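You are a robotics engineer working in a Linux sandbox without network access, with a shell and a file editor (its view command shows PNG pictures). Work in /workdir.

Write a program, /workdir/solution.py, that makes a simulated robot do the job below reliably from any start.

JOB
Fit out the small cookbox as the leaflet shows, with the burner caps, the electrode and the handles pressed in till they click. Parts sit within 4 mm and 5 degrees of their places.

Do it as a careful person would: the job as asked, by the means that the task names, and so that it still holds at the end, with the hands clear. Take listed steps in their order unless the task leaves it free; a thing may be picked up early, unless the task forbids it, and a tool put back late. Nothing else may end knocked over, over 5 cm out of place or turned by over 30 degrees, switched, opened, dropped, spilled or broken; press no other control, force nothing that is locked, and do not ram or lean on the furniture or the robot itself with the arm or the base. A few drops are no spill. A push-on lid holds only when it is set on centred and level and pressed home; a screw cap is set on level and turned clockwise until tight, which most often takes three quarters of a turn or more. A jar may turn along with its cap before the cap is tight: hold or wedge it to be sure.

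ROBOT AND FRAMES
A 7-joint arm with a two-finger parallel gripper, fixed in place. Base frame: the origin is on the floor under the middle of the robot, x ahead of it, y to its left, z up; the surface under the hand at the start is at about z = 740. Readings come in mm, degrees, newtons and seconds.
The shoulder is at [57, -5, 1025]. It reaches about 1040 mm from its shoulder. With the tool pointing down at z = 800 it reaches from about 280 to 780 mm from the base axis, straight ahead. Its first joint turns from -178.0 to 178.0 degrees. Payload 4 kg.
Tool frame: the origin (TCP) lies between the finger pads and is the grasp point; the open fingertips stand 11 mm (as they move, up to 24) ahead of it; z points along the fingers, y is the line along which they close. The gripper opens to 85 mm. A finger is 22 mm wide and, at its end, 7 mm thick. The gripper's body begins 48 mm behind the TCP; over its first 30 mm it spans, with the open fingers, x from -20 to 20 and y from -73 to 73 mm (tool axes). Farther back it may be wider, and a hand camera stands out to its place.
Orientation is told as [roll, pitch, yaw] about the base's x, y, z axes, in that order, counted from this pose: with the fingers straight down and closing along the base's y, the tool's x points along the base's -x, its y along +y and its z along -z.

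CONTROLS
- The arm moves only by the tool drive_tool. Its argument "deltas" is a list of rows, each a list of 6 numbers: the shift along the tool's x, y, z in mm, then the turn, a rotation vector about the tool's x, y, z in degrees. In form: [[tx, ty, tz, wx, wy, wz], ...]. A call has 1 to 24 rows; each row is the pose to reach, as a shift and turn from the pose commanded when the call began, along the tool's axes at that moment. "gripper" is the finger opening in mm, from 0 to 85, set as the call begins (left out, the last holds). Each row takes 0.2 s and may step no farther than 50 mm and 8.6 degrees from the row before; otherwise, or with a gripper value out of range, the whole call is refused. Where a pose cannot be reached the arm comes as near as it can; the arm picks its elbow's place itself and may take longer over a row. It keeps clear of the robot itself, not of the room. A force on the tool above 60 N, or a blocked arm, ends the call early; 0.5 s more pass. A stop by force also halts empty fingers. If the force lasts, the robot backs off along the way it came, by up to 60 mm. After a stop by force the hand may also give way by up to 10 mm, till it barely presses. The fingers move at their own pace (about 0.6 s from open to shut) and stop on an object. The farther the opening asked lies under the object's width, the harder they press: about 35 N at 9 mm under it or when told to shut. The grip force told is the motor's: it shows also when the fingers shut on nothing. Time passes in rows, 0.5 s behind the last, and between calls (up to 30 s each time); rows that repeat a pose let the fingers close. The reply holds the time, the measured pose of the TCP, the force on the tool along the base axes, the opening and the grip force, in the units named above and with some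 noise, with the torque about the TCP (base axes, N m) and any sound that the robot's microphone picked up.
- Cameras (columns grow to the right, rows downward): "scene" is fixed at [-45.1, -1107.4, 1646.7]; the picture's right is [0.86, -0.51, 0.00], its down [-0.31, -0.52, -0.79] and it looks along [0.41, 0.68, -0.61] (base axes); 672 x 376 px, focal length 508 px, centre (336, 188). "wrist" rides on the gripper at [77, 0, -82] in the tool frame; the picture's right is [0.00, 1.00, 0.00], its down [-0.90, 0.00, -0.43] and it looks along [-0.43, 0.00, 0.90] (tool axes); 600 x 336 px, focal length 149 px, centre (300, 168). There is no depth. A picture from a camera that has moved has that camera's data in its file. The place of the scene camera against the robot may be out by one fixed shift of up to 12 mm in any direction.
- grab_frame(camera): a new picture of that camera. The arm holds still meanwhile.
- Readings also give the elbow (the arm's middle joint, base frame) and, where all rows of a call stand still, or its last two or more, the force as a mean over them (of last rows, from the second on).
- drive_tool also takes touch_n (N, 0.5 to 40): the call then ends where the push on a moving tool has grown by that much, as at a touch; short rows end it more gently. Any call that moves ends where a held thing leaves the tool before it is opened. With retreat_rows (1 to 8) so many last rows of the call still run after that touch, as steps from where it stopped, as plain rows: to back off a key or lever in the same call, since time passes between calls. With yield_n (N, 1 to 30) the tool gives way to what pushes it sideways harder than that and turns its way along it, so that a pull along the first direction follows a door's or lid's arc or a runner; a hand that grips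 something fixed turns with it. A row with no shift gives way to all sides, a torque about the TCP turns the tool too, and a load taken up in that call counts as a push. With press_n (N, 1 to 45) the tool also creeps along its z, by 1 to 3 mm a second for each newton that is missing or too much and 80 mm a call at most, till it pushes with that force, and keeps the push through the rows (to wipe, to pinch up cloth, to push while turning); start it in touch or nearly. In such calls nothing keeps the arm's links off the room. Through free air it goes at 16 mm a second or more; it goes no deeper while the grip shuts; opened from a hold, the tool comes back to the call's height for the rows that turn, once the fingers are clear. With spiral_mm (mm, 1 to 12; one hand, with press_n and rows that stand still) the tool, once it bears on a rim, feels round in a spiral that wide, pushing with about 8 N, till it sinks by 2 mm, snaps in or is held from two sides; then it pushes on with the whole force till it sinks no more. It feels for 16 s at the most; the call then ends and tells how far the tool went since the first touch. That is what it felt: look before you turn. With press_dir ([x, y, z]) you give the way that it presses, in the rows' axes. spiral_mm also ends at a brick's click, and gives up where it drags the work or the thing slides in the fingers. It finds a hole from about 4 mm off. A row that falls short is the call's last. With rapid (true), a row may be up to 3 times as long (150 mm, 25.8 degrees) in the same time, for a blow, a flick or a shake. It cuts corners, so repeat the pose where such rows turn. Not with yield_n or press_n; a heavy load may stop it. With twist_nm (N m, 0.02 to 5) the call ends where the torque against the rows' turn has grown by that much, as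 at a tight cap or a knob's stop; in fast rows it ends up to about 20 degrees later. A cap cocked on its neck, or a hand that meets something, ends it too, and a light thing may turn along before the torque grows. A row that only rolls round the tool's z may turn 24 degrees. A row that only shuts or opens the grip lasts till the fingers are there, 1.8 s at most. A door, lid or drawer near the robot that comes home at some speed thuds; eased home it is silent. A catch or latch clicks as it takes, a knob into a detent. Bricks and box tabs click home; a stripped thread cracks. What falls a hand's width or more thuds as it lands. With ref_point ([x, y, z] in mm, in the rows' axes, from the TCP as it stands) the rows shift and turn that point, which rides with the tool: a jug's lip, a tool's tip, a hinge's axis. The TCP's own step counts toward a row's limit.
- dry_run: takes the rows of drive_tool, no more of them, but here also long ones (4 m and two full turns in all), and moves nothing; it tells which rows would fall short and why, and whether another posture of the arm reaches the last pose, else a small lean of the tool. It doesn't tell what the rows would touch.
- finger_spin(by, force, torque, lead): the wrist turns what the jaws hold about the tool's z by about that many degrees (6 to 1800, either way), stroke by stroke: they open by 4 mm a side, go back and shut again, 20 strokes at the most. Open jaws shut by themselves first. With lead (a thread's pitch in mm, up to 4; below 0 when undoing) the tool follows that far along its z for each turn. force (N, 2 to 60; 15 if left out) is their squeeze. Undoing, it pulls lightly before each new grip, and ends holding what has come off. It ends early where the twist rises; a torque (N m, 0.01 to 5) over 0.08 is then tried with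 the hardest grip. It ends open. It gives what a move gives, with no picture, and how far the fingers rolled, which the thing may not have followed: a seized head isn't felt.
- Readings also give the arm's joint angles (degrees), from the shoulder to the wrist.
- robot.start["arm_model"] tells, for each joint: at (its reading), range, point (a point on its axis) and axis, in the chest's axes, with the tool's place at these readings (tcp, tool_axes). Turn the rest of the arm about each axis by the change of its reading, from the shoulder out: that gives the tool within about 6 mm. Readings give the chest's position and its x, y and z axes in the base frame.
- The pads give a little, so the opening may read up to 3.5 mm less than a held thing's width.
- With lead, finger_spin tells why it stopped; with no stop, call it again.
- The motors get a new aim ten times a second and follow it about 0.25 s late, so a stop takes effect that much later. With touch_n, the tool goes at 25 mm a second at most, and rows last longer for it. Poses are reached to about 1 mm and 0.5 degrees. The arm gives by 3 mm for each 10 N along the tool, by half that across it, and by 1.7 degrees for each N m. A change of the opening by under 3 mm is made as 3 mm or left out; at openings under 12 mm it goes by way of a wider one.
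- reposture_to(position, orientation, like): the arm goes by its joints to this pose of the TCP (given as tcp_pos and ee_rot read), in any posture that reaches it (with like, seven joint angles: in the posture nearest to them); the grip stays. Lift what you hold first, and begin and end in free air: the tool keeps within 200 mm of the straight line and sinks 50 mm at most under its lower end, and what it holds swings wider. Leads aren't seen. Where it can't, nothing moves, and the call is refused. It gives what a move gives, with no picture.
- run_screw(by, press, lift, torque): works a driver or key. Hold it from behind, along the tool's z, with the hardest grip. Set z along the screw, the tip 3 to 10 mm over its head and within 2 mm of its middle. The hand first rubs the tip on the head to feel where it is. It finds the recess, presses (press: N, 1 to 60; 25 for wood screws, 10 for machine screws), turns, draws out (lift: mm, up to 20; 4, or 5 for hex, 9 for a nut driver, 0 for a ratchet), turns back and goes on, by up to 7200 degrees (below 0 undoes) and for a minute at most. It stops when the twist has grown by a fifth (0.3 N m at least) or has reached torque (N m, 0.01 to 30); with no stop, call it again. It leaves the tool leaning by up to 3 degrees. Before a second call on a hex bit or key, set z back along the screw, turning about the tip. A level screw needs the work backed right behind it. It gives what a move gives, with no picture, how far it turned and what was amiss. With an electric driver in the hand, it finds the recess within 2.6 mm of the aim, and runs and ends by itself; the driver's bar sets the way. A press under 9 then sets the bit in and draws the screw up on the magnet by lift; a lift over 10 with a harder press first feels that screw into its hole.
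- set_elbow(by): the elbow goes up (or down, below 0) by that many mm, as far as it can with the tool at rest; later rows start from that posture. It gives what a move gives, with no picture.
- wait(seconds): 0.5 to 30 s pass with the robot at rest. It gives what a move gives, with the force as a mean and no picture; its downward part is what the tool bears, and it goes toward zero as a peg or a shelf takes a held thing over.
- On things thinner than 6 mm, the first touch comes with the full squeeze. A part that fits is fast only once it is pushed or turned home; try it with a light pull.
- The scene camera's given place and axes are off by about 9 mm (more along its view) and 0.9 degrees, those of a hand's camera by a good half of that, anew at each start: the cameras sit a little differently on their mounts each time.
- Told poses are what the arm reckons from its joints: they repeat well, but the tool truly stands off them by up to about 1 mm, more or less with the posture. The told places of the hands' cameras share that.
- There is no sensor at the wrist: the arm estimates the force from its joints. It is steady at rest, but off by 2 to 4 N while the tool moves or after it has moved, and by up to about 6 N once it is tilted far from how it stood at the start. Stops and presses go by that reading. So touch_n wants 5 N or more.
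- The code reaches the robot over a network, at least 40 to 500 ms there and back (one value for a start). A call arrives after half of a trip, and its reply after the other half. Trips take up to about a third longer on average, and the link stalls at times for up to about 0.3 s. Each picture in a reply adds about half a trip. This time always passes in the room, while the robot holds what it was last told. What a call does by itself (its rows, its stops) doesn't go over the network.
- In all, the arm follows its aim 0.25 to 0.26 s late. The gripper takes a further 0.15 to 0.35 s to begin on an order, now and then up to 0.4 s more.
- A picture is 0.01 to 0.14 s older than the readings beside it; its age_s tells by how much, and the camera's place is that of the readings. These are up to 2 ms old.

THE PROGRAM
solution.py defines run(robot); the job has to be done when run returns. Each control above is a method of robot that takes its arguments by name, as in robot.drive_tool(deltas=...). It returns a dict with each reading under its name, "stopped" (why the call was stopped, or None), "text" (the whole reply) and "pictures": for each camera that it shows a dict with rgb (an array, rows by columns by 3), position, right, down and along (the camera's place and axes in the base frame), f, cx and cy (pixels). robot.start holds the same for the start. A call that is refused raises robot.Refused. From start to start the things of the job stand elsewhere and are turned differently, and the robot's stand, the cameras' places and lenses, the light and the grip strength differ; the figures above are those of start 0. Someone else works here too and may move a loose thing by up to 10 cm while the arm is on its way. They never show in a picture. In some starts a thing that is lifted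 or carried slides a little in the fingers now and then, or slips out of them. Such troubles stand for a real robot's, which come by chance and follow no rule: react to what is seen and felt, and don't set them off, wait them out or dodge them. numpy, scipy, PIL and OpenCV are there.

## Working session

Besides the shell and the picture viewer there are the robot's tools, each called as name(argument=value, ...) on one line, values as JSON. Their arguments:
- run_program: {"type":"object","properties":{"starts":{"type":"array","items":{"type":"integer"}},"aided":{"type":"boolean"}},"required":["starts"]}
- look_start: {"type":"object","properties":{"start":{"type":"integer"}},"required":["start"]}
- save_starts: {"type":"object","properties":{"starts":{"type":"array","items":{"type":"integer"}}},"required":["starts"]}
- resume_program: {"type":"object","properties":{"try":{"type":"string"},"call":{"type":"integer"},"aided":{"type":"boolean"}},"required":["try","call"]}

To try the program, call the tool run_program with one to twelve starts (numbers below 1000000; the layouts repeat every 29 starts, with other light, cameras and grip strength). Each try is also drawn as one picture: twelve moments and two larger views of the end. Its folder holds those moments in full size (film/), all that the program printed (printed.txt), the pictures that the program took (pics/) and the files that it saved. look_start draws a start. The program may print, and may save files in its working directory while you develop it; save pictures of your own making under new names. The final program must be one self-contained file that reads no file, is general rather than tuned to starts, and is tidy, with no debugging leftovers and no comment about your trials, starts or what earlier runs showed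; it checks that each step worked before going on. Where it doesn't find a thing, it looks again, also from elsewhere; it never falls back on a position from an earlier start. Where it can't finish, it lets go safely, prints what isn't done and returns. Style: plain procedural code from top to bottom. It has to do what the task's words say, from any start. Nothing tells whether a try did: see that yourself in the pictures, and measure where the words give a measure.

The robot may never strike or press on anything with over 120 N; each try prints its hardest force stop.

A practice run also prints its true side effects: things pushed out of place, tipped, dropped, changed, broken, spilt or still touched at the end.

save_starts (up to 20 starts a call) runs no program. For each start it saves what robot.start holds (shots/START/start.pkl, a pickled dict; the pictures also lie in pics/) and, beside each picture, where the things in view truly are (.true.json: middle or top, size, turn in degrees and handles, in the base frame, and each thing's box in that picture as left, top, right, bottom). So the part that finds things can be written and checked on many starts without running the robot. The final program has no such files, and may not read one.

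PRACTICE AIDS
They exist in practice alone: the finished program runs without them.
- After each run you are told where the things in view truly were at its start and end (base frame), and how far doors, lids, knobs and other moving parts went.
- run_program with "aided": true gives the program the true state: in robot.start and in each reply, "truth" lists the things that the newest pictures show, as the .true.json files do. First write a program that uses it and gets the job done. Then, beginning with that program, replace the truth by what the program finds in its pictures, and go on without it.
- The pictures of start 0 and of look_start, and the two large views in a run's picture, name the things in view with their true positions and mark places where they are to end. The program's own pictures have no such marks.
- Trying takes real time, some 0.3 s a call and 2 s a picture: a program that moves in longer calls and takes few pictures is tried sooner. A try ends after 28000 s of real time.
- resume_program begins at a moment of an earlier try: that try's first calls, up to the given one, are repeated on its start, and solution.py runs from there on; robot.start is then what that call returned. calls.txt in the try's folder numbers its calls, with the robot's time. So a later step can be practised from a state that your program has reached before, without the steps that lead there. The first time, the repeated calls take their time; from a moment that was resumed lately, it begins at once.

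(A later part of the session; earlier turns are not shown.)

```bash
cd /workdir && cat src/e_parts.py
```

```text
# ---------------------------------------------------------------- finding things

def tints(rgb):
    """How much colours look like each material (0: not, 1: fully), judged against the table's colour."""
    red, light, blue = np.moveaxis(np.log((np.maximum(rgb, 0) + 8) / (S.table_colour + 8)), -1, 0)
    red, blue = red - light, blue - light
    shares = {"black": (-light - 0.35) / 0.55,
              "grey": np.minimum((blue - 0.02) / 0.06, (-light - 0.2) / 0.25),
              "steel": np.minimum((blue - 0.02) / 0.06, (light + 1.1) / 0.3),
              "white": np.minimum(blue / 0.09, (light + 0.6) / 0.3),
              "copper": (red + 0.3 * np.minimum(blue, 0) - 0.07) / 0.12,
              "brass": (-blue - red - 0.1) / 0.2,
              "wood": np.minimum((red - 0.3 * blue) / 0.08, (0.7 - red + blue) / 0.1),
              "paper": (blue - 0.02) / 0.07,
              "card": (-blue - 0.14) / 0.07}
    shares["glossy"] = np.maximum(shares["black"], np.minimum(shares["steel"], 0.8))
    return {name: np.clip(share, -0.4, 1.4).astype(np.float32) for name, share in shares.items()}


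def disc(radius):
    return cv2.getStructuringElement(cv2.MORPH_ELLIPSE, (2 * radius + 1, 2 * radius + 1))


def on_plan(pose, points):
    """Column and row of points on the map of the table."""
    return (apply(inv(S.frame) @ pose, points) - PLAN[0, 0])[..., 1::-1] / CELL


def shell():
    """The cookbox as a plain solid, which is all that matters for things outside it."""
    return SimpleNamespace(shape=SHELL, pose=S.box.pose)


def in_box(pose):
    """Whether a place lies in the cookbox or on top of it."""
    x, y, z = abs(inv(S.box.pose) @ pose)[:3, 3]
    return x < 110 and y < (168 if z > 60 else 140)


def neighbours(thing):
    """The things that may hide this one."""
    near = [other for other in S.things if other is not thing
            and norm(other.pose[:3, 3] - thing.pose[:3, 3]) < other.shape.radius + thing.shape.radius + 30]
    return near + [S.box if in_box(thing.pose) else shell()]


def apart(one, other):
    """The width of the gap between two things."""
    points, others = (apply(thing.pose, thing.shape.skin[::4]) for thing in (one, other))
    return norm(points[:, None] - others, axis=2).min()


def overhead(views, height, farthest=700):
    """The map of the table at some height, as each cell's three best views show it, and where it is seen."""
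    points = apply(S.frame, PLAN + [0, 0, height])
    coarse = points[1::2, 1::2].reshape(-1, 3)
    weights = np.zeros((len(views) + 2, len(coarse)))
    for view, weight in zip(views, weights):
        ways = view.told[:3, 3] - coarse
        weight += ways[:, 2] / (ways * ways).sum(1)
        weight[weight < 1 / farthest] = 0
        weight[weight > 0] *= in_sight(view, coarse[weight > 0], [shell()])
    order = np.argsort(-weights, axis=0)[:3]
    weights = np.take_along_axis(weights, order, 0)
    order = np.where(weights[0] > 0, np.where(weights > 0.45 * weights[0], order, order[0]), -1)
    order = order.reshape(3, len(points) // 2, -1).repeat(2, 1).repeat(2, 2)
    colours = np.full((3, *points.shape), S.table_colour, np.float32)
    for k, view in enumerate(views):
        cells = np.nonzero(order == k)
        colours[cells] = sample(view.rgb, project(view, points[cells[1:]]))
    return colours, order[0] >= 0


def map_table(views):
    """Notes where the table top extends, and where tall things stand on it behind the cookbox."""
    colours = cv2.blur(overhead(views, 0)[0].mean(0), (3, 3))
    distant = cv2.blur(overhead(views, 0, 1500)[0].mean(0), (3, 3))
    x, y = PLAN[..., 0], PLAN[..., 1]
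    along_x, along_y = (norm(step, axis=2) for step in np.gradient(np.log(colours + 8) @ CONTRAST, axis=(0, 1)))
    front = x[(np.percentile(along_x, 35, axis=1) * (x[:, 0] < -130) * (x[:, 0] > -400)).argmax(), 0]
    ends = np.percentile(along_y[(x[:, 0] > front) & (x[:, 0] < 100)], 20, axis=0)
    right, left = (y[0, (ends * (side * y[0] > 450)).argmax()] for side in (-1, 1))
    S.inland = np.float32(np.min([x - front, y - right, left - y], axis=0))
    S.top = np.uint8(S.inland > 0)
    tall = np.zeros_like(S.top)
    for tint, size, margin in (tints(colours)["paper"], 33, 13), (tints(distant)["card"], 17, 25):
        patches = cv2.morphologyEx(np.uint8((tint > 0.5) & (x > 120)), cv2.MORPH_CLOSE, disc(2)) & S.top
        tall |= cv2.dilate(cv2.morphologyEx(patches, cv2.MORPH_OPEN, np.ones((size, size))), np.ones((3, margin)))
    depth = CELL * np.cumsum(np.maximum.accumulate(tall), axis=0, dtype=float)
    S.tall = np.where((y < right - 40) | (y > left + 40), 900, np.minimum(3 * depth, 270))


def best_matches(tint, free, room, shape, rest, count):
    """Spots in some room on the table where the top view of a shape covers a tint and has none around it."""
    size = int(shape.radius / CELL) + 6
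    layers = np.float32([tint * free, free])
    best, best_yaw = np.zeros(tint.shape), np.zeros(tint.shape)
    for yaw in np.linspace(0, 180, int(shape.radius / 6) * 2 if shape.radius > 30 else 1, endpoint=False):
        inside = np.zeros((2 * size + 1, 2 * size + 1), np.float32)
        for solid in shape.solids:
            paint(inside, apply(turn(z=yaw) @ rest, solid)[:, 1::-1] / CELL + size, 1)
        rim = cv2.dilate(inside, disc(4)) - inside
        (fill, shown), (spill, beside) = ([cv2.filter2D(layer, -1, part / part.sum()) for layer in layers]
                                          for part in (inside, rim))
        score = (fill - shown * spill / (beside + 0.01)) * np.minimum(1.5 * beside, 1) * room
        best_yaw[score > best], best = yaw, np.maximum(score, best)
    spots = []
    while len(spots) < count and best.max() > 0.2:
        cell = np.unravel_index(best.argmax(), best.shape)
        spots.append(S.frame @ shift(*PLAN[cell]) @ turn(z=best_yaw[cell]))
        paint(best, on_plan(spots[-1] @ rest, shape.corners), 0, 3)
    return spots


def view_worth(thing, view):
    """The share of a thing that a view shows, over its distance in dm."""
    skin = apply(thing.pose, thing.shape.skin[::len(thing.shape.skin) // 60 + 1])
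    others = [other for other in neighbours(thing) if other.shape.radius > 150]
    return (100 * in_sight(view, skin, others) / norm(skin - view.told[:3, 3], axis=1)).mean()


def best_views(thing, views, least=0.11):
    worth = np.array([view_worth(thing, view) for view in views])
    return [views[k] for k in np.argsort(-worth)[:4] if worth[k] > least]


def colour_share(thing, views):
    """How well the colour of its kind fills a thing's outline."""
    colour, others = KINDS[thing.kind].colour, neighbours(thing)
    core = np.concatenate([solid.mean(0) + share * (solid - solid.mean(0))
                           for solid in thing.shape.solids for share in (0.2, 0.45, 0.7)])
    core, shares = apply(thing.pose, core), [0]
    for view in views:
        shares += list(tints(sample(view.rgb, project(view, core[in_sight(view, core, others)])))[colour])
    return np.clip(shares, 0, 1).mean()


def gleam(thing, views):
    """How well the upper side of a white thing stands out from its surroundings; its flanks mirror the table."""
    body = thing.shape.solids[0]
    core, shares = apply(thing.pose, body * [0.65, 0.65, 0.9]), []
    top = core[core[:, 2] > np.percentile(core[:, 2], 75) - 0.1]
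    for view in views:
        seen = in_sight(view, top, neighbours(thing))
        if seen.mean() > 0.5:
            inside = sample(view.rgb, project(view, top[seen]))
            outside = sample(view.rgb, cv2.convexHull(np.float32(project(view, apply(thing.pose, 1.7 * body)))))
            own, other = (np.log(rgb + 8) @ [[0, 0], [0, -13], [6, 13]] for rgb in (inside, outside[:, 0]))
            lead = np.percentile(own, 60, axis=0) - np.percentile(other, 75, axis=0)      # lighter, or bluer
            shares.append(np.clip([lead.max(), np.median(tints(inside)["white"])], 0, 1).prod())
    return np.mean(shares or [0])


def refit(thing, views, rise=None, tilt=0.05):
    """Fits a thing that lies about right, and scores how well the views bear it out."""
    spread = (5, 5, rise or KINDS[thing.kind].rise, tilt, tilt, 5)
    support = fit(thing, views, spread, (3, 2, 1.5), neighbours(thing))
    colour = (gleam if thing.kind == "electrode" else colour_share)(thing, views)
    thing.score = support * colour / KINDS[thing.kind].sure * (1 if thing.pose[2, 2] > 0.5 else 0.88)
    return thing


def settle(kind, spot, views):
    """The thing near this spot on the table, in whichever of its rests the views bear out best."""
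    rise, swivel = KINDS[kind].rise, min(20, 350 / SHAPES[kind].radius)
    ranges = dict(x=(15, 3), y=(9, 3), z=(rise, 4.5), yaw=(swivel, swivel / 2))
    if "rack" in kind:
        ranges = dict(x=(36, 3), y=(30, 3))
        spot = spot @ turn(z=-wrapped(4 * lean_and_yaw(inv(S.frame) @ spot)[1]) / 4)
    tries = [make_thing(kind, spot @ shift(z=rise) @ rest) for rest in KINDS[kind].rests]
    views = best_views(tries[0], views)
    for thing in tries:
        scan(thing, views, around(thing.pose, spot, **ranges), neighbours(thing), outline="rack" not in kind)
    return best_of(refit(thing, views) for thing in tries)


def update_things(views):
    """Checks the loose things that the views show well, and looks in them for those that are missing."""
    maps = cache(lambda height: overhead(views, height))
    for kind, facts in KINDS.items():
        found = [thing for thing in S.things if thing.kind == kind and not in_box(thing.pose) and best_views(thing, views, 0.3)]
        S.things = without(S.things, found)
        found = [refit(thing, best_views(thing, views), 0.02) for thing in found]
        count = facts.count - sum(thing.kind == kind for thing in S.things)
        if sum(thing.score > 1 for thing in found) < count:
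            colours, seen = maps(facts.height)
            free = np.uint8(seen)
            for thing in S.things:
                if thing.score > 0.7 and ("rack" not in thing.kind or "rack" in kind):
                    paint(free, on_plan(thing.pose, thing.shape.corners), 0, 0 if "rack" in kind else 2)
            room = S.top & cv2.erode(np.uint8(S.tall == 0), disc(3 + facts.height // 2))
            for thing in S.mistaken:
                if thing.kind == kind:
                    paint(room, on_plan(thing.pose, 0.3 * thing.shape.corners), 0, 5)
            tint = np.average(np.sort(tints(colours)[facts.colour], axis=0), 0, (2, 2, 1))
            for spot in best_matches(tint, free, room, SHAPES[kind], facts.rests[0], count + min(len(views), 7)):
                if sum(thing.score > 1 for thing in distinct(found)) < count:
                    found.append(settle(kind, spot, views))
        S.things += [thing for thing in distinct(found)[:count] if thing.score > 0.35]


def distinct(things):
    """These things, the best first, without those that take up the room of a better one."""
    kept = []
    for thing in sorted(things, key=lambda thing: -thing.score):
        points = apply(thing.pose, 0.7 * thing.shape.skin[::5])
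        inside = np.zeros(len(points), bool)
        for other in kept + [other for other in S.things if other.score > 0.7 and "rack" not in other.kind + thing.kind]:
            inside |= (abs(apply(inv(other.pose), points)) < other.shape.corners.max(0) + [1, 1, 10]).all(1)
        if inside.mean() < 0.3:
            kept.append(thing)
    return kept


def slot_roll(thing, views):
    """By how much a burner or the tube is rolled further than its pose has it, going by its row of slots."""
    rolls, along = np.arange(-180, 180, 5), np.arange(-42, 42, 0.75)
    normals = np.c_[0 * rolls, -np.sin(np.radians(rolls)), np.cos(np.radians(rolls))]
    points = apply(thing.pose, (9 if thing.kind == "burner" else 7) * normals[:, None] + np.outer(along, [1, 0, 0]))
    waves = np.exp(2j * np.pi * np.outer(along, 1 / np.arange(4.4, 6.6, 0.1)))
    ripple, total = np.zeros(len(rolls)), np.full(len(rolls), 8.0)
    for view in views:
        facing = (unit(view.told[:3, 3] - points) * (normals @ thing.pose[:3, :3].T)[:, None]).sum(2)
        weights = np.maximum(facing - 0.2, 0) * in_sight(view, points.reshape(-1, 3), neighbours(thing)).reshape(facing.shape)
        light = np.log(sample(view.rgb, project(view, points)).mean(2) + 8)
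        ripple += abs((weights * (light - cv2.blur(light, (9, 1)))) @ waves).max(1)
        total += weights.sum(1)
    ripple /= total
    peak = np.maximum(ripple - 0.5 * ripple.max(), 0) @ np.exp(1j * np.radians(rolls))
    return np.angle(peak, deg=True), ripple.max()


def hole_end(cap, views):
    """Above 0 where the views show a cap's hole in the end that its pose has for the top."""
    votes = 0
    for view, end in product(views, (1, -1)):
        points = apply(cap.pose, np.r_[ring(0, 0, 1, 9.2 * end), ring(0, 0, 5, 9.2 * end)])
        facing = unit(view.told[:3, 3] - points[0]) @ cap.pose[:3, 2] * end
        if facing > 0.3 and in_sight(view, points, neighbours(cap)).mean() > 0.9:
            middle, rim = np.median(np.log(sample(view.rgb, project(view, points))[:, 0] + 8).reshape(2, -1), axis=1)
            votes += end * facing * np.clip(rim - middle - 0.25, -0.25, 0.5)
    return votes


def turn_to_match(part, views):
    """Among the poses that give a part much the same outline, takes the one that its details bear out."""
    if part.kind in ("burner", "tube"):
        for _ in range(2):
            roll, ripple = slot_roll(part, views)
            roll = 90 * round(roll / 90) if part.kind == "tube" else roll
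            part.pose = part.pose @ turn(x=roll if ripple > 0.008 else 180 * (part.pose[2, 2] > 0))
            refit(part, views, 2, 1 if part.kind == "burner" else 0.05)
    if part.kind == "burner" or (part.kind == "electrode" and part.pose[2, 2] < 0.8):
        other = realign(make_thing(part.kind, part.pose @ (turn(z=180) if part.kind == "burner" else turn(y=180))), views, 1)
        if other.score > 1.04 * part.score:
            part.pose, part.score = other.pose, other.score
    if (part.kind == "grate" and part.pose[2, 2] < 0) or (part.kind == "cap" and hole_end(part, views) > 0):
        part.pose = part.pose @ turn(y=180)
    if part.kind in ("cap", "electrode"):
        part.pose = part.pose @ turn(z=-np.degrees(np.arctan2(*part.pose[2, :2])))


def realign(thing, views, tilt=0.05):
    """Refits a thing, and tries it further along its own axes, where repeated edges may have misled the fit."""
    refit(thing, views, 1 if tilt > 1 else None, tilt)
    for ranges in dict(x=(3, 1), y=(28, 1)), dict(x=(24, 1), y=(3, 1)):
        trial = make_thing(thing.kind, thing.pose)
        scan(trial, views, around(thing.pose, thing.pose, **ranges), neighbours(thing))
        if refit(trial, views, 1 if tilt > 1 else None, tilt).score > thing.score:
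            thing.pose, thing.score = trial.pose, trial.score
    return thing


def polished(kind, pose, views, spreads=(4, 3, 2, 1.5, 1), count=600):
    """A part fitted from a pose that may be tilted any way and be off by about the first of these spreads."""
    thing = make_thing(kind, pose)
    others = neighbours(thing)
    for reach, part in (2.5, spreads[:-2]), (1.5, spreads[-2:]):
        breed(thing, [thing.pose], lambda poses: edge_merit(thing, views, poses, others, reach=reach), part, count)
    return refit(refit(thing, views, 3, 6), views, 3, 6)


def changes(view, before):
    """A map of where a view of the cookbox differs from an earlier one from the same place."""
    pixels = (np.float32(project(seen, apply(seen.box, oblong(-100, 100, -100, 100, 50)))) for seen in (before, view))
    old = cv2.warpPerspective(before.rgb, cv2.getPerspectiveTransform(*pixels), view.clear.shape[::-1])
    new, old = (np.log(cv2.GaussianBlur(rgb, (0, 0), 0.7) + 10) @ CONTRAST for rgb in (view.rgb, old))
    old += np.median(new - old, axis=(0, 1))
    return np.tanh(5 * norm(new - np.clip(new, cv2.erode(old, disc(1)), cv2.dilate(old, disc(1))), axis=2))


def hunt(kind, views, cues, place):
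    """The best guess at a part that may lie any way near a place, from maps of where each view hints at it."""
    map_heights()
    corner = shift(*place[:2] - 200, S.frame[2, 3]) @ np.diag([5, 5, 5, 1])
    cells = apply(corner, np.moveaxis(np.mgrid[:81, :81, :30], 0, -1))
    space, free = np.full(cells.shape[:3], -0.6), clearance(shift(z=3), cells[..., None, :]) > 0
    free &= sample(S.top, on_plan(shift(), cells), cv2.INTER_NEAREST) > 0
    seen = np.array([in_sight(view, cells[free], [S.box, *S.things]) for view in views])
    hints = np.array([np.log(0.05 + 2 * sample(cue, project(view, cells[free]))) for view, cue in zip(views, cues)])
    space[free] = np.maximum((hints * seen).sum(0) / (seen.sum(0) + 1.5), -0.3) * np.where(seen.sum(0) > 1, 1, 0.3)
    best, rough, shape = make_thing(kind, shift(*place)), make_thing(kind, None), SHAPES[kind]
    core = 0.9 * S.random.choice(shape.skin, 150)

    def filling(poses):
        return map_coordinates(space, apply(inv(corner) @ poses, core).T, order=1, cval=-0.6).mean(0)

    for _ in range(4):
        chance = np.maximum(space.ravel(), 0.001) ** 4
        poses = np.array([shift(*spot) @ turn(z=S.random.uniform(0, 360)) @ turn(*rotvec(S.random.choice(KINDS[kind].rests)))
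                          for spot in S.random.choice(cells.reshape(-1, 3), 3000, p=chance / chance.sum())])
        breed(rough, poses, lambda poses: filling(poses) - poses[:, 2, 3] / 500,
              np.geomspace(2 + shape.radius / 10, 1.5, 14), 2000)
        level = rough.pose @ turn(x=np.degrees(np.arctan2(-rough.pose[2, 1], rough.pose[2, 2])))
        poses = [rough.pose @ turn(x=roll) for roll in (0, 180)]
        poses += [level @ turn(z=yaw) @ turn(x=roll) for yaw in range(0, LEAFLET[kind][1], 180) for roll in range(0, 360, 45)]
        tries = [polished(kind, pose, views, (3, 2, 1.5, 1), 200) for pose in poses if filling(pose) > filling(rough.pose) - 0.25]
        tries = sorted(tries, key=lambda thing: -thing.score)[:3]
        tries = [realign(best_of([thing, polished(kind, thing.pose, views)]), views, 3) for thing in tries]
        for thing in tries:
            thing.score *= np.clip(0.7 + 2 * filling(thing.pose), 0, 1.1)
        best = best_of([best, *tries])
        if best.score > 1.35:
            break
        tried = (abs(apply(inv(rough.pose), cells)) < shape.corners.max(0) + 6).all(-1)
        space[tried & (space > 0)] *= min(best_of(tries).score, 0.8)
    return best


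def study(part, views):
    """Refines the pose of a part from close views, and adds it to the things that are known."""
    S.things = without(S.things, [part])
    realign(part, views, 3 if in_box(part.pose) else 0.05)
    propped = in_box(part.pose) or any(apart(part, other) < 7 for other in neighbours(part)[:-1] + [S.box])
    if propped:
        tilted = polished(part.kind, part.pose, views)
        tilt = norm(between(part.pose, tilted.pose)[3:5])
        if tilted.score > 1.08 * part.score and (tilt > 200 / part.shape.radius or in_box(part.pose)):
            part.pose, part.score = tilted.pose, tilted.score
    turn_to_match(part, views)
    foot = apply(inv(S.frame) @ part.pose, part.shape.corners)[:, 2].min() - (15 if in_box(part.pose) else 0.3)
    if foot < 2 or not propped:
        part.pose = shift(z=-foot) @ part.pose
        refit(part, views, 0.02)
    S.things.append(part)
```

```bash
cd /workdir && cat src/f_plan.py
```

```text
# ---------------------------------------------------------------- keeping clear

MARGINS = np.float32([0, 1, 2, 4, 6, 10, 16, 25])


def map_heights(*left_out):
    """Maps how high things stand on the table, by the mm, once for each margin around them."""
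    heights = np.float32(np.where(S.tall > 0, S.tall, -99)).repeat(CELL, 0).repeat(CELL, 1)
    for thing in [S.box, *without(S.things, left_out)]:
        pose = shift(*-PLAN[0, 0]) @ inv(S.frame) @ thing.pose
        for solid, planes in zip(thing.shape.solids, thing.shape.planes):
            corners = np.clip(apply(pose, solid)[:, :2], 0, np.subtract(heights.shape, 2)).astype(int)
            (x0, y0), (x1, y1) = corners.min(0), corners.max(0) + 2
            cells = np.moveaxis(np.mgrid[x0:x1, y0:y1, :1][..., 0], 0, -1)
            enter, leave = crossing(planes, apply(inv(pose), cells), pose[2, :3])
            heights[x0:x1, y0:y1] = np.maximum(heights[x0:x1, y0:y1], np.where(enter < leave, leave, -99))
    layers = [heights]
    for step in np.diff(MARGINS):
        layers.append(cv2.dilate(layers[-1], disc(int(step))))
    S.heights = np.reshape(layers, (len(layers), -1))


def clearance(poses, points, footing=0):
    """The room that is left around some points, at each pose; footing adds to their room over the table."""
    x, y, z = np.moveaxis(apply(shift(*-PLAN[0, 0]) @ inv(S.frame) @ np.asarray(poses), points), -1, 0)
    rows, columns = np.multiply(PLAN.shape[:2], CELL)
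    cells = np.clip(x + 0.5, 0, rows - 1).astype(int) * columns + np.clip(y + 0.5, 0, columns - 1).astype(int)
    room = np.where(z < 0.3, -1, np.minimum(z + footing, MARGINS[-1]))
    near = z < S.heights[-1, cells] + MARGINS[-1]
    room[near] = np.minimum(room[near], np.minimum(z[near] - S.heights[:, cells[near]], MARGINS[:, None]).max(0))
    return room.min(-1)


def inland(pose, points):
    """How far inside the table's edge these points all lie."""
    return sample(S.inland, on_plan(pose, points)).min()


def moving_skin(gap):
    """Points on the hand and on what it holds, in the tool frame."""
    skin = hand_shape(round(gap)).skin
    return np.r_[skin, apply(S.in_hand, S.held.shape.skin)] if S.held else skin


def within_reach(pose):
    """The pose moved level, toward the shoulder or away from it, as far as the arm's length demands."""
    wrist = apply(pose, [0, 0, -HAND]) - S.shoulder
    limits = np.sqrt(np.maximum(np.square([256, 723]) - wrist[2] ** 2, 0))
    return shift(*unit(wrist[:2]) * np.clip(norm(wrist[:2]), *limits) - wrist[:2]) @ pose


def route(start, goal, skin):
    """The lowest way up, across and down to a goal that keeps clear of everything, or None."""
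    least = min(4, *clearance([start, goal], skin)) - 0.1
    for height in np.arange(min(start[2, 3], goal[2, 3]), S.frame[2, 3] + 400, 15):
        up, over = (shift(z=max(0, height - pose[2, 3])) @ pose for pose in (start, goal))
        rise, cross, sink = ([within_reach(pose) for pose in poses]
                             for poses in (line(start, up, 25), [up, *swing(up, over)], line(over, goal, 25)))
        if (clearance(cross[len(cross) // 2], skin) >= 16 and clearance(cross, skin).min() >= 16
                and clearance(rise + sink, skin).min() >= least):
            poses = [start, *rise, *cross, *sink, goal]
            return [pose for last, pose in zip(poses, poses[1:]) if abs(pose - last).max() > 1e-3]
    return None


def untangle():
    """Brings the arm back to its usual posture, high over the table."""
    angle = bearing(S.tool[:3, 3])[0]
    high = shift(*S.shoulder) @ turn(z=angle) @ shift(440) @ turn(z=180) @ DOWN
    move(within_reach(shift(z=high[2, 3] - S.aim[2, 3]) @ S.aim))
    try:
        read(S.robot.reposture_to(position=high[:3, 3].tolist(), orientation=[0, 0, float(wrapped(angle + 180))],
                                  like=[float(angle), 20, 0, 88, 0, 72, 0]))
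    except S.robot.Refused:
        print("The arm could not go back to its usual posture.")


def travel(goal, gap=None):
    """Goes to a pose in free air, setting the fingers on the way. True if it got there with all that it held."""
    fingers = {} if gap is None else {"gripper": float(gap)}
    for attempt in range(3):
        joints = np.array(S.reply["joint angles"])
        if joints[[1, 5]].min() < -10 or (attempt == 2 and abs(joints).max() > 172):
            untangle()
        poses = route(S.aim, goal, moving_skin(S.gap) if gap is None else np.r_[moving_skin(S.gap), moving_skin(gap)])
        if poses is None or dropped():
            return False
        if drive(poses or [goal], **fingers):
            return not dropped()
    return False


def dropped():
    return S.held is not None and S.gap < max(S.held_gap - 4, S.held_gap / 3)


def way_out(tool, skin, slant=True):
    """Poses that lead up from a tight spot into free air; with slant, they begin along the finger pads."""
    closing = tool[:3, 1]
    first = unit([0, 0, 1] - closing * closing[2]) if slant else np.array([0, 0, 1])
    poses = [shift(*first * rise) @ tool for rise in (0, 1.5, 3, 5, 7, 10, 14, 18)]
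    while len(poses) < 45 and clearance(poses[-1], skin) < 7:
        poses.append(shift(z=5) @ poses[-1])
    return poses


# ---------------------------------------------------------------- choosing grips and moves

# Ways to take hold of a part: the frame in which the fingers come down and close along y, the width
# there, how deep they go, the places along x, the steepest pitch, and a handicap.
HOLDS = {
    "burner": [(shift(-10) @ turn(x=roll), 17.5, depth, (-30, -15, 0, 15, 35), 45, handicap)
               for roll in range(0, 360, 10) for depth, handicap in ((7.5, 0), (4, 2))],
    "cap": [(turn(z=yaw) @ turn(y=tip) @ shift(x), 16, 5.5, (0,), 58, abs(x) / 2)
            for yaw in range(0, 180, 15) for tip in (0, 180) for x in (-5, 0, 5)]
    + [(turn(z=yaw) @ turn(x=90) @ turn(z=across), width, 5, (0,), 20, 0)
       for yaw in range(0, 360, 15) for across, width in ((0, 17.5), (90, 16))],
    "tube": [(turn(x=90 * k), 12 + 2 * (k % 2), 5 - k % 2, range(-48, 49, 16), 58, 0) for k in range(4)]
    + [(turn(x=90 * k) @ shift(z=3) @ turn(x=roll), 13 + 2 * (k % 2), 8 - abs(roll) / 4.5 - k % 2, (-32, 0, 32), 32, abs(roll) / 7)
       for k in range(4) for roll in (10, -10, 20, -20)],
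    "electrode": [(turn(z=yaw) @ shift(x), 14, 6.5, (0,), 58, abs(x) / 2) for yaw in range(0, 180, 15) for x in (-6, 0, 6)]
    + [(turn(z=yaw) @ turn(y=90), 14, 4.5, (-6, 0, 8), 20, 0) for yaw in range(0, 360, 15)],
    "tent": [(shift(), 44, 11.6, range(-60, 61, 15), 20, 0), (shift(), 44, 11.6, (-15, 0, 15), 45, 3),
             (turn(x=180), 44, 2, range(-45, 46, 15), 20, 0)]
    + [(shift(0, s * 19.1, -4.5) @ turn(x=-s * 148), 6.4, 11, (-20, 0, 20), 45, 1) for s in (1, -1)],
    "grate": [(shift(y=y), 30.6, 3.7, range(-30, 31, 15), 10, abs(y) / 15) for y in (-25.6, 0, 25.6)],
    "handle": [(shift(), 20, -6.7, range(-30, 31, 15), 58, 0), (shift(), 20, -9.5, (0,), 0, 5),
               (turn(x=180), 20, 12, range(-30, 31, 15), 58, 0)]
    + [(shift(z=12) @ turn(x=roll), 20 + abs(roll) / 8, 5.3, range(-30, 31, 15), 32, abs(roll) / 6) for roll in (10, -10, 20, -20)]
    + [(turn(x=roll), 34, depth, range(-20, 21, 10), 58, 8 - depth) for roll in (90, -90) for depth in (8, 4.5)]
    + [(shift(z=5.5) @ turn(x=roll), 22.5, 7, (-38, 38), 0, 2) for roll in (90, -90)]}

# The same for sliding a part over the table: by a bar of a grate, else with the fingertips pressed on it.
SLIDES = {
    "tube": [(turn(z=90), 40, -7, (-8, 0, 8), 20, 0)],
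    "tent": [(shift(x, s * 13, 8.8) @ turn(x=s * lean) @ shift(y=s * 6.5) @ turn(z=90), 60, 4.5, (0,), 0, (lean + abs(x)) / 18)
             for s in (1, -1) for x in (-15, 0, 15) for lean in (0, 12, 24, 36)],
    "grate": [(shift(y=y) @ turn(x=roll), 5, 3 - abs(roll) / 5, range(-80, 81, 20), 32, (roll / 10) ** 2)
              for y in 25.6 * np.arange(-2.5, 3) for roll in (-16, -8, 0, 8, 16)],
    "handle": [(shift(z=5.5) @ turn(x=roll) @ turn(z=90), 40, -10, (-8, 0, 8), 20, 0) for roll in (90, -90)]}

# How else a part may be put down to be taken anew, besides the way in which it belongs.
PERCHES = {
    "burner": [shift(z=13) @ turn(x=roll) for roll in (0, 20, -20)] + [shift(z=82.5) @ turn(y=-90)],
    "cap": [shift(z=-2) @ ON_SIDE @ turn(z=spin) for spin in range(0, 360, 90)],
    "tube": [shift(z=58.5) @ turn(y=pitch) for pitch in (90, -90)],
    "tent": [shift(z=97) @ turn(y=pitch) for pitch in (90, -90)],
    "handle": [shift(z=45) @ turn(y=pitch) for pitch in (90, -90)]}


@cache
def grips(kind, sliding=False):
    """All grips on a kind of part: the tool's pose in the part's frame, the width and a cost."""
    rows = []
    for frame, width, depth, places, steepest, handicap in (SLIDES if sliding else HOLDS)[kind]:
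        for x, flip, pitch in product(places, (0, 180), (0, 10, -10, 20, -20, 32, -32, 45, -45, 58, -58)):
            if abs(pitch) <= steepest:
                corner = 11 * abs(np.sin(np.radians(pitch))) + 4.5 * np.cos(np.radians(pitch))
                tool = frame @ shift(x, 0, corner - depth) @ turn(z=flip) @ turn(y=pitch) @ DOWN
                rows.append((tool @ shift(z=4.5 - fingertip(width)), width,
                             handicap + (x / (60 if sliding else 30)) ** 2 + abs(pitch) / 18))
    return SimpleNamespace(**dict(zip(("tools", "widths", "costs"), map(np.array, zip(*rows)))))


@cache
def closing_skin(width, play):
    """Points on the hand when it is open by some play a side, and on its fingertips once they have closed."""
    closed = hand_shape(width).skin
    return np.r_[hand_shape(width + 2 * play).skin, closed[closed[:, 2] > 0]]


def opening(tool, width, plays=(6, 3)):
    """How cramped the open hand is at a pose, as a cost, and the opening that suits it."""
    best = np.inf, width + 2 * plays[-1]
    for play in plays:
        skin = closing_skin(round(width), play)
        room = clearance(tool, skin, np.maximum(skin[:, 2] + 15, 0))
        if room >= 1:
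            best = min(best, (5 / room - 5 / MARGINS[-1] + (plays[0] - play) / 4, width + 2 * play))
        if room > 6:
            break
    return best


def hand_costs(tools, widths, costs, best_only=False, plays=(6, 3)):
    """Adds to each cost what it takes to have the hand at that pose; best_only skips those that can't win."""
    lean = np.degrees(np.arccos(np.clip(-tools[:, 2, 2], -1, 1)))
    costs = np.where(lean < 62, costs + arm_cost(tools) + (lean / 40) ** 2, np.inf)
    totals = np.full(len(costs), np.inf)
    for k in np.argsort(costs):
        if costs[k] >= (totals.min() if best_only else np.inf):
            break
        totals[k] = costs[k] + opening(tools[k], widths[k], plays)[0]
    return totals


def takes(part):
    """What each grip on a part costs, and the tool's pose for it."""
    table = grips(part.kind)
    tools = part.pose @ table.tools
    return hand_costs(tools, table.widths, table.costs + misgivings(tools)), tools


def misgivings(tools):
    """An extra cost for tool poses like those that have gone wrong."""
    return sum(3 * np.exp(-norm((tools - failed) / [0.4, 0.4, 0.4, 25], axis=(1, 2)) ** 2) for failed in S.failed)


def open_seats(kind):
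    taken = [thing.seat[:3, 3] for thing in S.things if thing.kind == kind and thing.seat is not None]
    return [seat for seat in LEAFLET[kind][0] if all(norm(seat[:3, 3] - place) > 10 for place in taken)]


def seatings(kind):
    """What it costs to put a part in an open seat with each grip, and the part's pose there."""
    table, short = grips(kind), shift(z=4 if kind == "handle" else 0)
    usable = -table.tools[:, 2, 2] > (0.9 if kind in ("cap", "electrode") else 0.6)
    usable &= (abs(table.tools[:, 2, 1]) < 0.1) | (kind != "tube")      # the tube rolls in a slanting grip
    poses = np.array([S.box.pose @ seat @ turn(z=yaw) for seat in open_seats(kind) for yaw in range(0, 360, LEAFLET[kind][1])])
    costs = np.array([hand_costs(short @ tools, table.widths, np.where(usable, misgivings(tools), np.inf))
                      for tools in poses[:, None] @ table.tools])
    return costs.min(0) - min(costs.min(), 99), poses[costs.argmin(0)]


def free_spots(part, avoid=None):
    """Roomy spots on the table within easy reach, the best first."""
    free = S.top & (S.heights[1].reshape(len(PLAN) * CELL, -1)[::CELL, ::CELL] < 0)
    places = apply(S.frame, PLAN)
    if avoid:
        free &= norm(places - avoid.pose[:3, 3], axis=2) > avoid.shape.radius + 70
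    room = np.minimum(CELL * cv2.distanceTransform(free, cv2.DIST_L2, 5), part.shape.radius + 50)
    value = room - (bearing(places)[1] - 480) ** 2 / 1200 - norm(places - part.pose[:3, 3], axis=2) / 25
    spots = []
    for _ in range(8):
        place = places[np.unravel_index(np.where(room > 15, value, -np.inf).argmax(), value.shape)]
        value[norm(places - place, axis=2) < 60] = -np.inf
        spots.append(place)
    return spots


def resting_poses(part, spot, rests):
    """The poses in which a part fits on the table at a spot, with a cost for each."""
    for rest, yaw in product(rests, range(0, 360, 30)):
        pose = shift(*spot) @ turn(z=yaw + lean_and_yaw(S.frame)[1]) @ rest
        room = clearance(shift(z=2) @ pose, part.shape.skin, 25)
        if room >= 6 and inland(pose, part.shape.corners) > 25:
            yield pose, 10 / room + (rest is not rests[0])


def make_plan(cost, part, grip, tool, goal, purpose):
    """A move: with the tool at that pose, take the part by this grip to the goal, to seat, lay or slide it."""
    table = grips(part.kind, purpose == "slide")
    return SimpleNamespace(cost=cost, part=part, grip=table.tools[grip], width=table.widths[grip], tool=tool, goal=goal,
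                           purpose=purpose)


def cost_from(kind, pose, seat_costs):
    """What it costs to take a part from some pose to its seat."""
    return hand_costs(pose @ grips(kind).tools, grips(kind).widths, grips(kind).costs + seat_costs, True).min()


def plans_to_lay(part, seat_costs, avoid=None):
    """Moves that put a part down so that it can go to its seat next, or else comes nearer to upright."""
    table, (costs, tools), plans = grips(part.kind), takes(part), []
    upright, *others = KINDS[part.kind].rests
    rests = [upright, *PERCHES.get(part.kind, ()), *sorted(others, key=lambda rest: rest[2, :3] @ part.pose[2, :3])[-1:]]
    for rank, spot in enumerate(free_spots(part, avoid) if costs.min() < np.inf else ()):
        for pose, cost in resting_poses(part, spot, rests):
            totals = hand_costs(shift(z=1) @ pose @ table.tools, table.widths, costs + cost + rank / 4, True)
            if totals.min() < np.inf:
                onward = 0 if avoid else cost_from(part.kind, pose, seat_costs)
                if pose[2, 2] > part.pose[2, 2] - 0.1:
                    onward = min(onward, 60 - 20 * pose[2, 2] + 20 * abs(pose[2, 1]))
                plans.append(make_plan(totals.min() + onward + 2, part, totals.argmin(), tools[totals.argmin()], pose, "lay"))
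        if rank > 0 and any(plan.cost < 25 for plan in plans):
            break
    return plans


def plans_to_slide(part, seat_costs):
    """Moves that slide a part over the table to where it can be taken."""
    if part.kind not in SLIDES or in_box(part.pose):
        return []
    table, plays, plans = grips(part.kind, True), (4,) if part.kind == "grate" else (0,), []
    tools = part.pose @ table.tools
    costs = hand_costs(tools, table.widths, table.costs + misgivings(tools), plays=plays)
    least = min(clearance(shift(z=2) @ part.pose, part.shape.skin, 25), 6)
    if cost_from(part.kind, part.pose, 0) > 6:
        seat_costs = np.minimum(seat_costs, 12)
    for angle in range(0, 360, 20):
        way = (S.frame @ turn(z=angle))[:3, 0]
        behind = (part.pose[:3, 3] - apply(tools, [0, 0, 20])) @ part.pose[:3, 1] * (way @ part.pose[:3, 1]) > 9
        pushes = np.where(behind | (part.kind != "tent"), costs, np.inf)
        for length in (7, 14, 22, 32, 45, 60, 80, 100, 120, 140, 160, 180) if pushes.min() < np.inf else ():
            step = shift(*way * length)
            room = clearance(shift(z=2) @ step @ part.pose, part.shape.skin, 25)
            if room < least or inland(step @ part.pose, [0, 0, 0]) < min(inland(part.pose, [0, 0, 0]) - 0.5, 25):
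                break
            onward = cost_from(part.kind, step @ part.pose, seat_costs)
            totals = hand_costs(step @ tools, table.widths, pushes + 2 * onward, True, plays)
            cost = totals.min() / 2 + 4 + length / 100 + 4 / max(room, 1)
            plans.append(make_plan(cost, part, totals.argmin(), tools[totals.argmin()], step @ part.pose, "slide"))
    return plans


def loose(kind=None):
    return [thing for thing in S.things if thing.seat is None and thing.kind in ([kind] if kind else LEAFLET)]


def next_move(kind):
    """The best move toward seating one more part of a kind, or None. What lies loose in the cookbox goes first."""
    plans = [SimpleNamespace(cost=np.inf)]
    parts = [part for part in loose(kind) if in_box(part.pose)] or loose(kind)
    if not parts:
        return None
    map_heights(*parts)
    seat_costs, seats = seatings(kind)
    for part in parts:
        map_heights(part)
        costs, tools = takes(part)
        grip = (costs + seat_costs).argmin()
        plans.append(make_plan(costs[grip] + seat_costs[grip], part, grip, tools[grip], seats[grip], "seat"))
    for part in parts:
        if min(plan.cost for plan in plans) > 7:
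            map_heights(part)
            plans += plans_to_lay(part, seat_costs) + plans_to_slide(part, seat_costs)
    for part in parts:
        for other in without(loose(), [part]):
            if min(plan.cost for plan in plans) == np.inf and apart(part, other) < 40:
                map_heights(other)
                plans += plans_to_lay(other, None, part)
    best = min(plans, key=lambda plan: plan.cost)
    return best if best.cost < np.inf else None
```

```bash
cd /workdir && cat src/g_look.py
```

```text
# ---------------------------------------------------------------- looking around

def viewpoint(target, distance, spin=0, out=0, side=0):
    """The tool pose that has the camera at a distance from a target, leaning outward and sideways."""
    facing = turn(z=bearing(target)[0]) @ turn(side, -out) @ turn(z=180 + spin) @ DOWN
    return shift(*target) @ facing @ shift(*-S.camera[:3, 3]) @ shift(0.1 * distance, 0, -distance)


def photos(poses, gap):
    """Pictures from those of the poses that the hand gets to."""
    map_heights()
    return [photo() for pose in poses if travel(within_reach(pose), gap)]


def learn_table_colour(views, points):
    colours = [sample(view.rgb, project(view, points))[in_sight(view, points, [shell()])] for view in views]
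    S.table_colour = np.percentile(np.concatenate(colours), 65, axis=0)


def line_up(box, views, leeway):
    """Puts the cookbox where the views show it: by its outline within some leeway, then by all of its edges."""
    scan(box, views, around(box.pose, x=(leeway, 4), y=(leeway, 4), yaw=(10, 2)))
    for ranges in dict(x=(60, 1), yaw=(2.8, 0.7)), dict(y=(60, 1), yaw=(2.8, 0.7)), dict(x=(7, 1), y=(7, 1), yaw=(0.6, 0.3)):
        scan(box, views, around(box.pose, box.pose, **ranges), outline=False)


def spot_box(views):
    """Sets the cookbox roughly where the views show it, with its front toward the robot."""
    colours, seen = overhead(views, 85)
    room = seen & (bearing(apply(S.frame, PLAN))[1] > 330)
    for spot, yaw in product(best_matches(tints(colours)["grey"].mean(0), seen, room, SHELL, shift(), 2), (0, 90, 180, 270)):
        box = make_thing("box", spot @ turn(z=yaw))
        if box.pose[:2, 0] @ (box.pose[:2, 3] - S.shoulder[:2]) > 0:
            line_up(box, views, 32)
            box.score = fit(box, views, (10, 10, 0.01, 0.001, 0.001, 3))
            S.box = box if box.score > S.box.score else S.box
    return S.box.score > 0


def find_box(attempt):
    """Finds the cookbox from high up, then measures it and the camera's mount from all sides."""
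    S.box = make_thing("box", shift(z=-1000))
    table = S.frame[2, 3]
    angles = np.sign(bearing(S.tool[:3, 3])[0] + 0.01) * np.array([45, 15, -15, -45]) * (1 + 0.3 * attempt)
    targets = [apply(shift(*S.shoulder[:2], table) @ turn(z=angle), [600 + 50 * attempt, 0, 0]) for angle in angles]
    high = photos([viewpoint(target, 420, out=16 + 6 * attempt) for target in targets], 85)
    if not high:
        return False
    learn_table_colour(high, np.concatenate([target + PLAN[160:260:8, 290:390:8].reshape(-1, 3) for target in targets]))
    calibrate_on_fingers(high)
    if not spot_box(high):
        return False
    sides = (270, 0, 0, 0), (220, 70, 0, 15), (210, 150, 0, 0), (220, 0, 25, 0), (210, -150, 0, 0), (220, -70, 0, -15)
    views = photos([viewpoint(apply(S.box.pose, [0, 0, 50]), *side) @ shift(12) for side in sides], 85)
    if len(views) < 3:
        return False
    beside = [(x, y, 0) for x, y in product(range(-200, 100, 10), range(-450, 450, 10)) if abs(y) > 200]
    learn_table_colour(high + views, apply(S.box.pose, beside))
    calibrate_on_fingers(high + views)
    for view in views:
        mask_hand(view)
    line_up(S.box, views, 24)
    S.box.score = fit(S.box, views, (20, 20, 3, 0.001, 0.001, 5), (3, 2, 2, 1.5, 1.5), trust=0.3)
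    return views if S.box.score > 0.2 else None


def survey(jitter=0):
    """Pictures of the whole table around the cookbox, from spots that differ by some jitter each time."""
    poses = []
    for x, y in ((-190, 0), (-180, -230), (-170, -440), (90, -440), (60, -250),
                 (60, 250), (110, 440), (-170, 480), (-200, 340), (-180, 180)):
        target = apply(S.frame, [x, y, 0] + jitter * S.random.uniform(-1, 1, 3) * [1, 1, 0])
        reach = bearing(target)[1]
        poses.append(viewpoint(target, 245, out=np.clip((reach - 660) / 8, 0, 28) + np.clip((reach - 310) / 4, -20, 0)))
    return photos(poses, 0)


def look_into_box():
    """Pictures of the cookbox, each time from the same four places, even after it has been moved."""
    for _ in range(2):
        views = photos([S.box.pose @ shift(0, y, 60) @ turn(y=-out) @ turn(z=180) @ DOWN @ shift(-50, 0, -135)
                        for out, y in ((22, -85), (-8, -85), (-8, 85), (22, 85))], 0)
        if check_box(views) or not check_box(views, 110):
            break
    for view in views:
        view.box = S.box.pose
    return views


def look_at(thing, count=3):
    """Close pictures of a thing, each from another side."""
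    map_heights()
    target, near = thing.pose[:3, 3], 135 + 0.35 * thing.shape.radius
    poses = np.array([viewpoint(target, distance, spin, out) @ shift(ahead * distance, side * distance)
                      for distance, spin, out, (ahead, side) in product(
                          (near, 1.25 * near, 1.7 * near), range(-135, 136, 45), (-25, 0, 20, 40),
                          ((0, -0.45), (0, 0.45), (0.2, 0), (-0.15, 0)))])
    poses = poses[arm_cost(poses) < 2]
    poses = poses[clearance(poses, hand_shape(0).skin[::2]) >= 25]
    worth = np.array([view_worth(thing, SimpleNamespace(**{**vars(S.blank), "told": pose @ S.camera})) for pose in poses])
    views = []
    while len(views) < count and worth.any():
        effort = arm_cost(poses) + norm(rotvec(poses @ inv(S.aim)), axis=1) / 90
        best = (worth * np.exp(-0.12 * effort + 0.02 * S.random.normal(size=len(worth)))).argmax()
        if travel(poses[best], 0):
            views.append(photo())
        ways = unit((poses @ S.camera)[:, :3, 3] - target)
        worth *= np.minimum(norm(ways - ways[best], axis=1) / 0.65, 1)
        worth[worth < 0.03] = 0
    return views


def check_box(views, leeway=0):
    """Refits the cookbox, and what is seated in it, to close views. False if they don't show it within some leeway."""
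    box = make_thing("box", S.box.pose)
    others = [thing for thing in S.things if thing.seat is not None and not leeway] + ([S.held] if S.held else [])
    if leeway:
        line_up(box, views, leeway)
    scan(box, views, around(box.pose, box.pose, x=(2, 1), y=(2, 1)), others, outline=False)
    box.score = fit(box, views, (1.5, 1.5, 0.7, 0.001, 0.001, 0.5), (3, 2, 1.5), others)
    if box.score < 0.17:
        return False
    S.box = box
    for thing in S.things:
        thing.pose = thing.pose if thing.seat is None else S.box.pose @ thing.seat
    return True


def note_if_seated(part):
    """Counts a part that needs no click as fitted, if it has been seen in an open seat."""
    for seat, yaw in product(open_seats(part.kind), range(0, 360, LEAFLET[part.kind][1])):
        place = seat @ turn(z=yaw)
        miss = between(shift(), inv(S.box.pose @ place) @ part.pose) * [1, 1, 1.2, 0.15 if part.kind == "burner" else 0.7, 1, 1]
        if part.kind not in CLICKING and part.score > 0.7 and norm(miss[:3]) < 2.8 and norm(miss[3:]) < 3:
            part.seat, part.pose = place, S.box.pose @ place


def missing(kind):
    return sum(thing.kind == kind and thing.score > 0.7 for thing in S.things) < KINDS[kind].count


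def inspect(part):
    """Looks closely at where a part should be, and gives the loose parts of its kind that are seen there."""
    views, place, unsure = look_at(part), part.pose[:3, 3], 0 < part.score < 1
    if len(views) < 2:
        return [part]
    if not in_box(part.pose):
        update_things(views)
    seen = [thing for thing in loose(part.kind) if norm(thing.pose[:2, 3] - place[:2]) < 35]
    for thing in seen:
        study(thing, views)
    if all(thing.score < 0.9 for thing in seen) and (seen or missing(part.kind)):
        S.things = without(S.things, seen)
        if not in_box(part.pose):
            seen.append(hunt(part.kind, views, [np.clip(tints(view.rgb)[KINDS[part.kind].colour], 0, 1) for view in views], place))
        seen = [thing for thing in [best_of(seen or [part])] if thing.score > 0.55]
        S.mistaken += [part] if unsure and not seen else []
        for thing in seen:
            study(thing, views)
    for thing in seen:
        note_if_seated(thing)
    return [thing for thing in seen if norm(thing.pose[:2, 3] - place[:2]) < 35]


def search_box(kind):
    """Looks for a part that has come into the cookbox, or against it, since its last pictures."""
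    views, cues = [], []
    for view, before in product(look_into_box(), S.box_views):
        if norm(between(inv(view.box) @ view.tool, inv(before.box) @ before.tool)) < 25:
            views.append(view)
            cues.append(changes(view, before))
    if len(views) > 1:
        part = hunt(kind, views, cues, S.box.pose[:3, 3])
        if part.score > 0.7:
            study(part, views)


def search(kind, place):
    """Looks for a part that is gone: around the place where it was last, in the cookbox and all over the table."""
    near = norm(place[:2] - S.box.pose[:2, 3]) < 190 + SHAPES[kind].radius
    if near:
        search_box(kind)
    if missing(kind) and not in_box(shift(*place)):
        S.things.append(make_thing(kind, shift(*place[:2], S.frame[2, 3] + 15)))
        inspect(S.things[-1])
    if missing(kind):
        update_things(survey(50))
    if missing(kind) and not near:
        search_box(kind)
```

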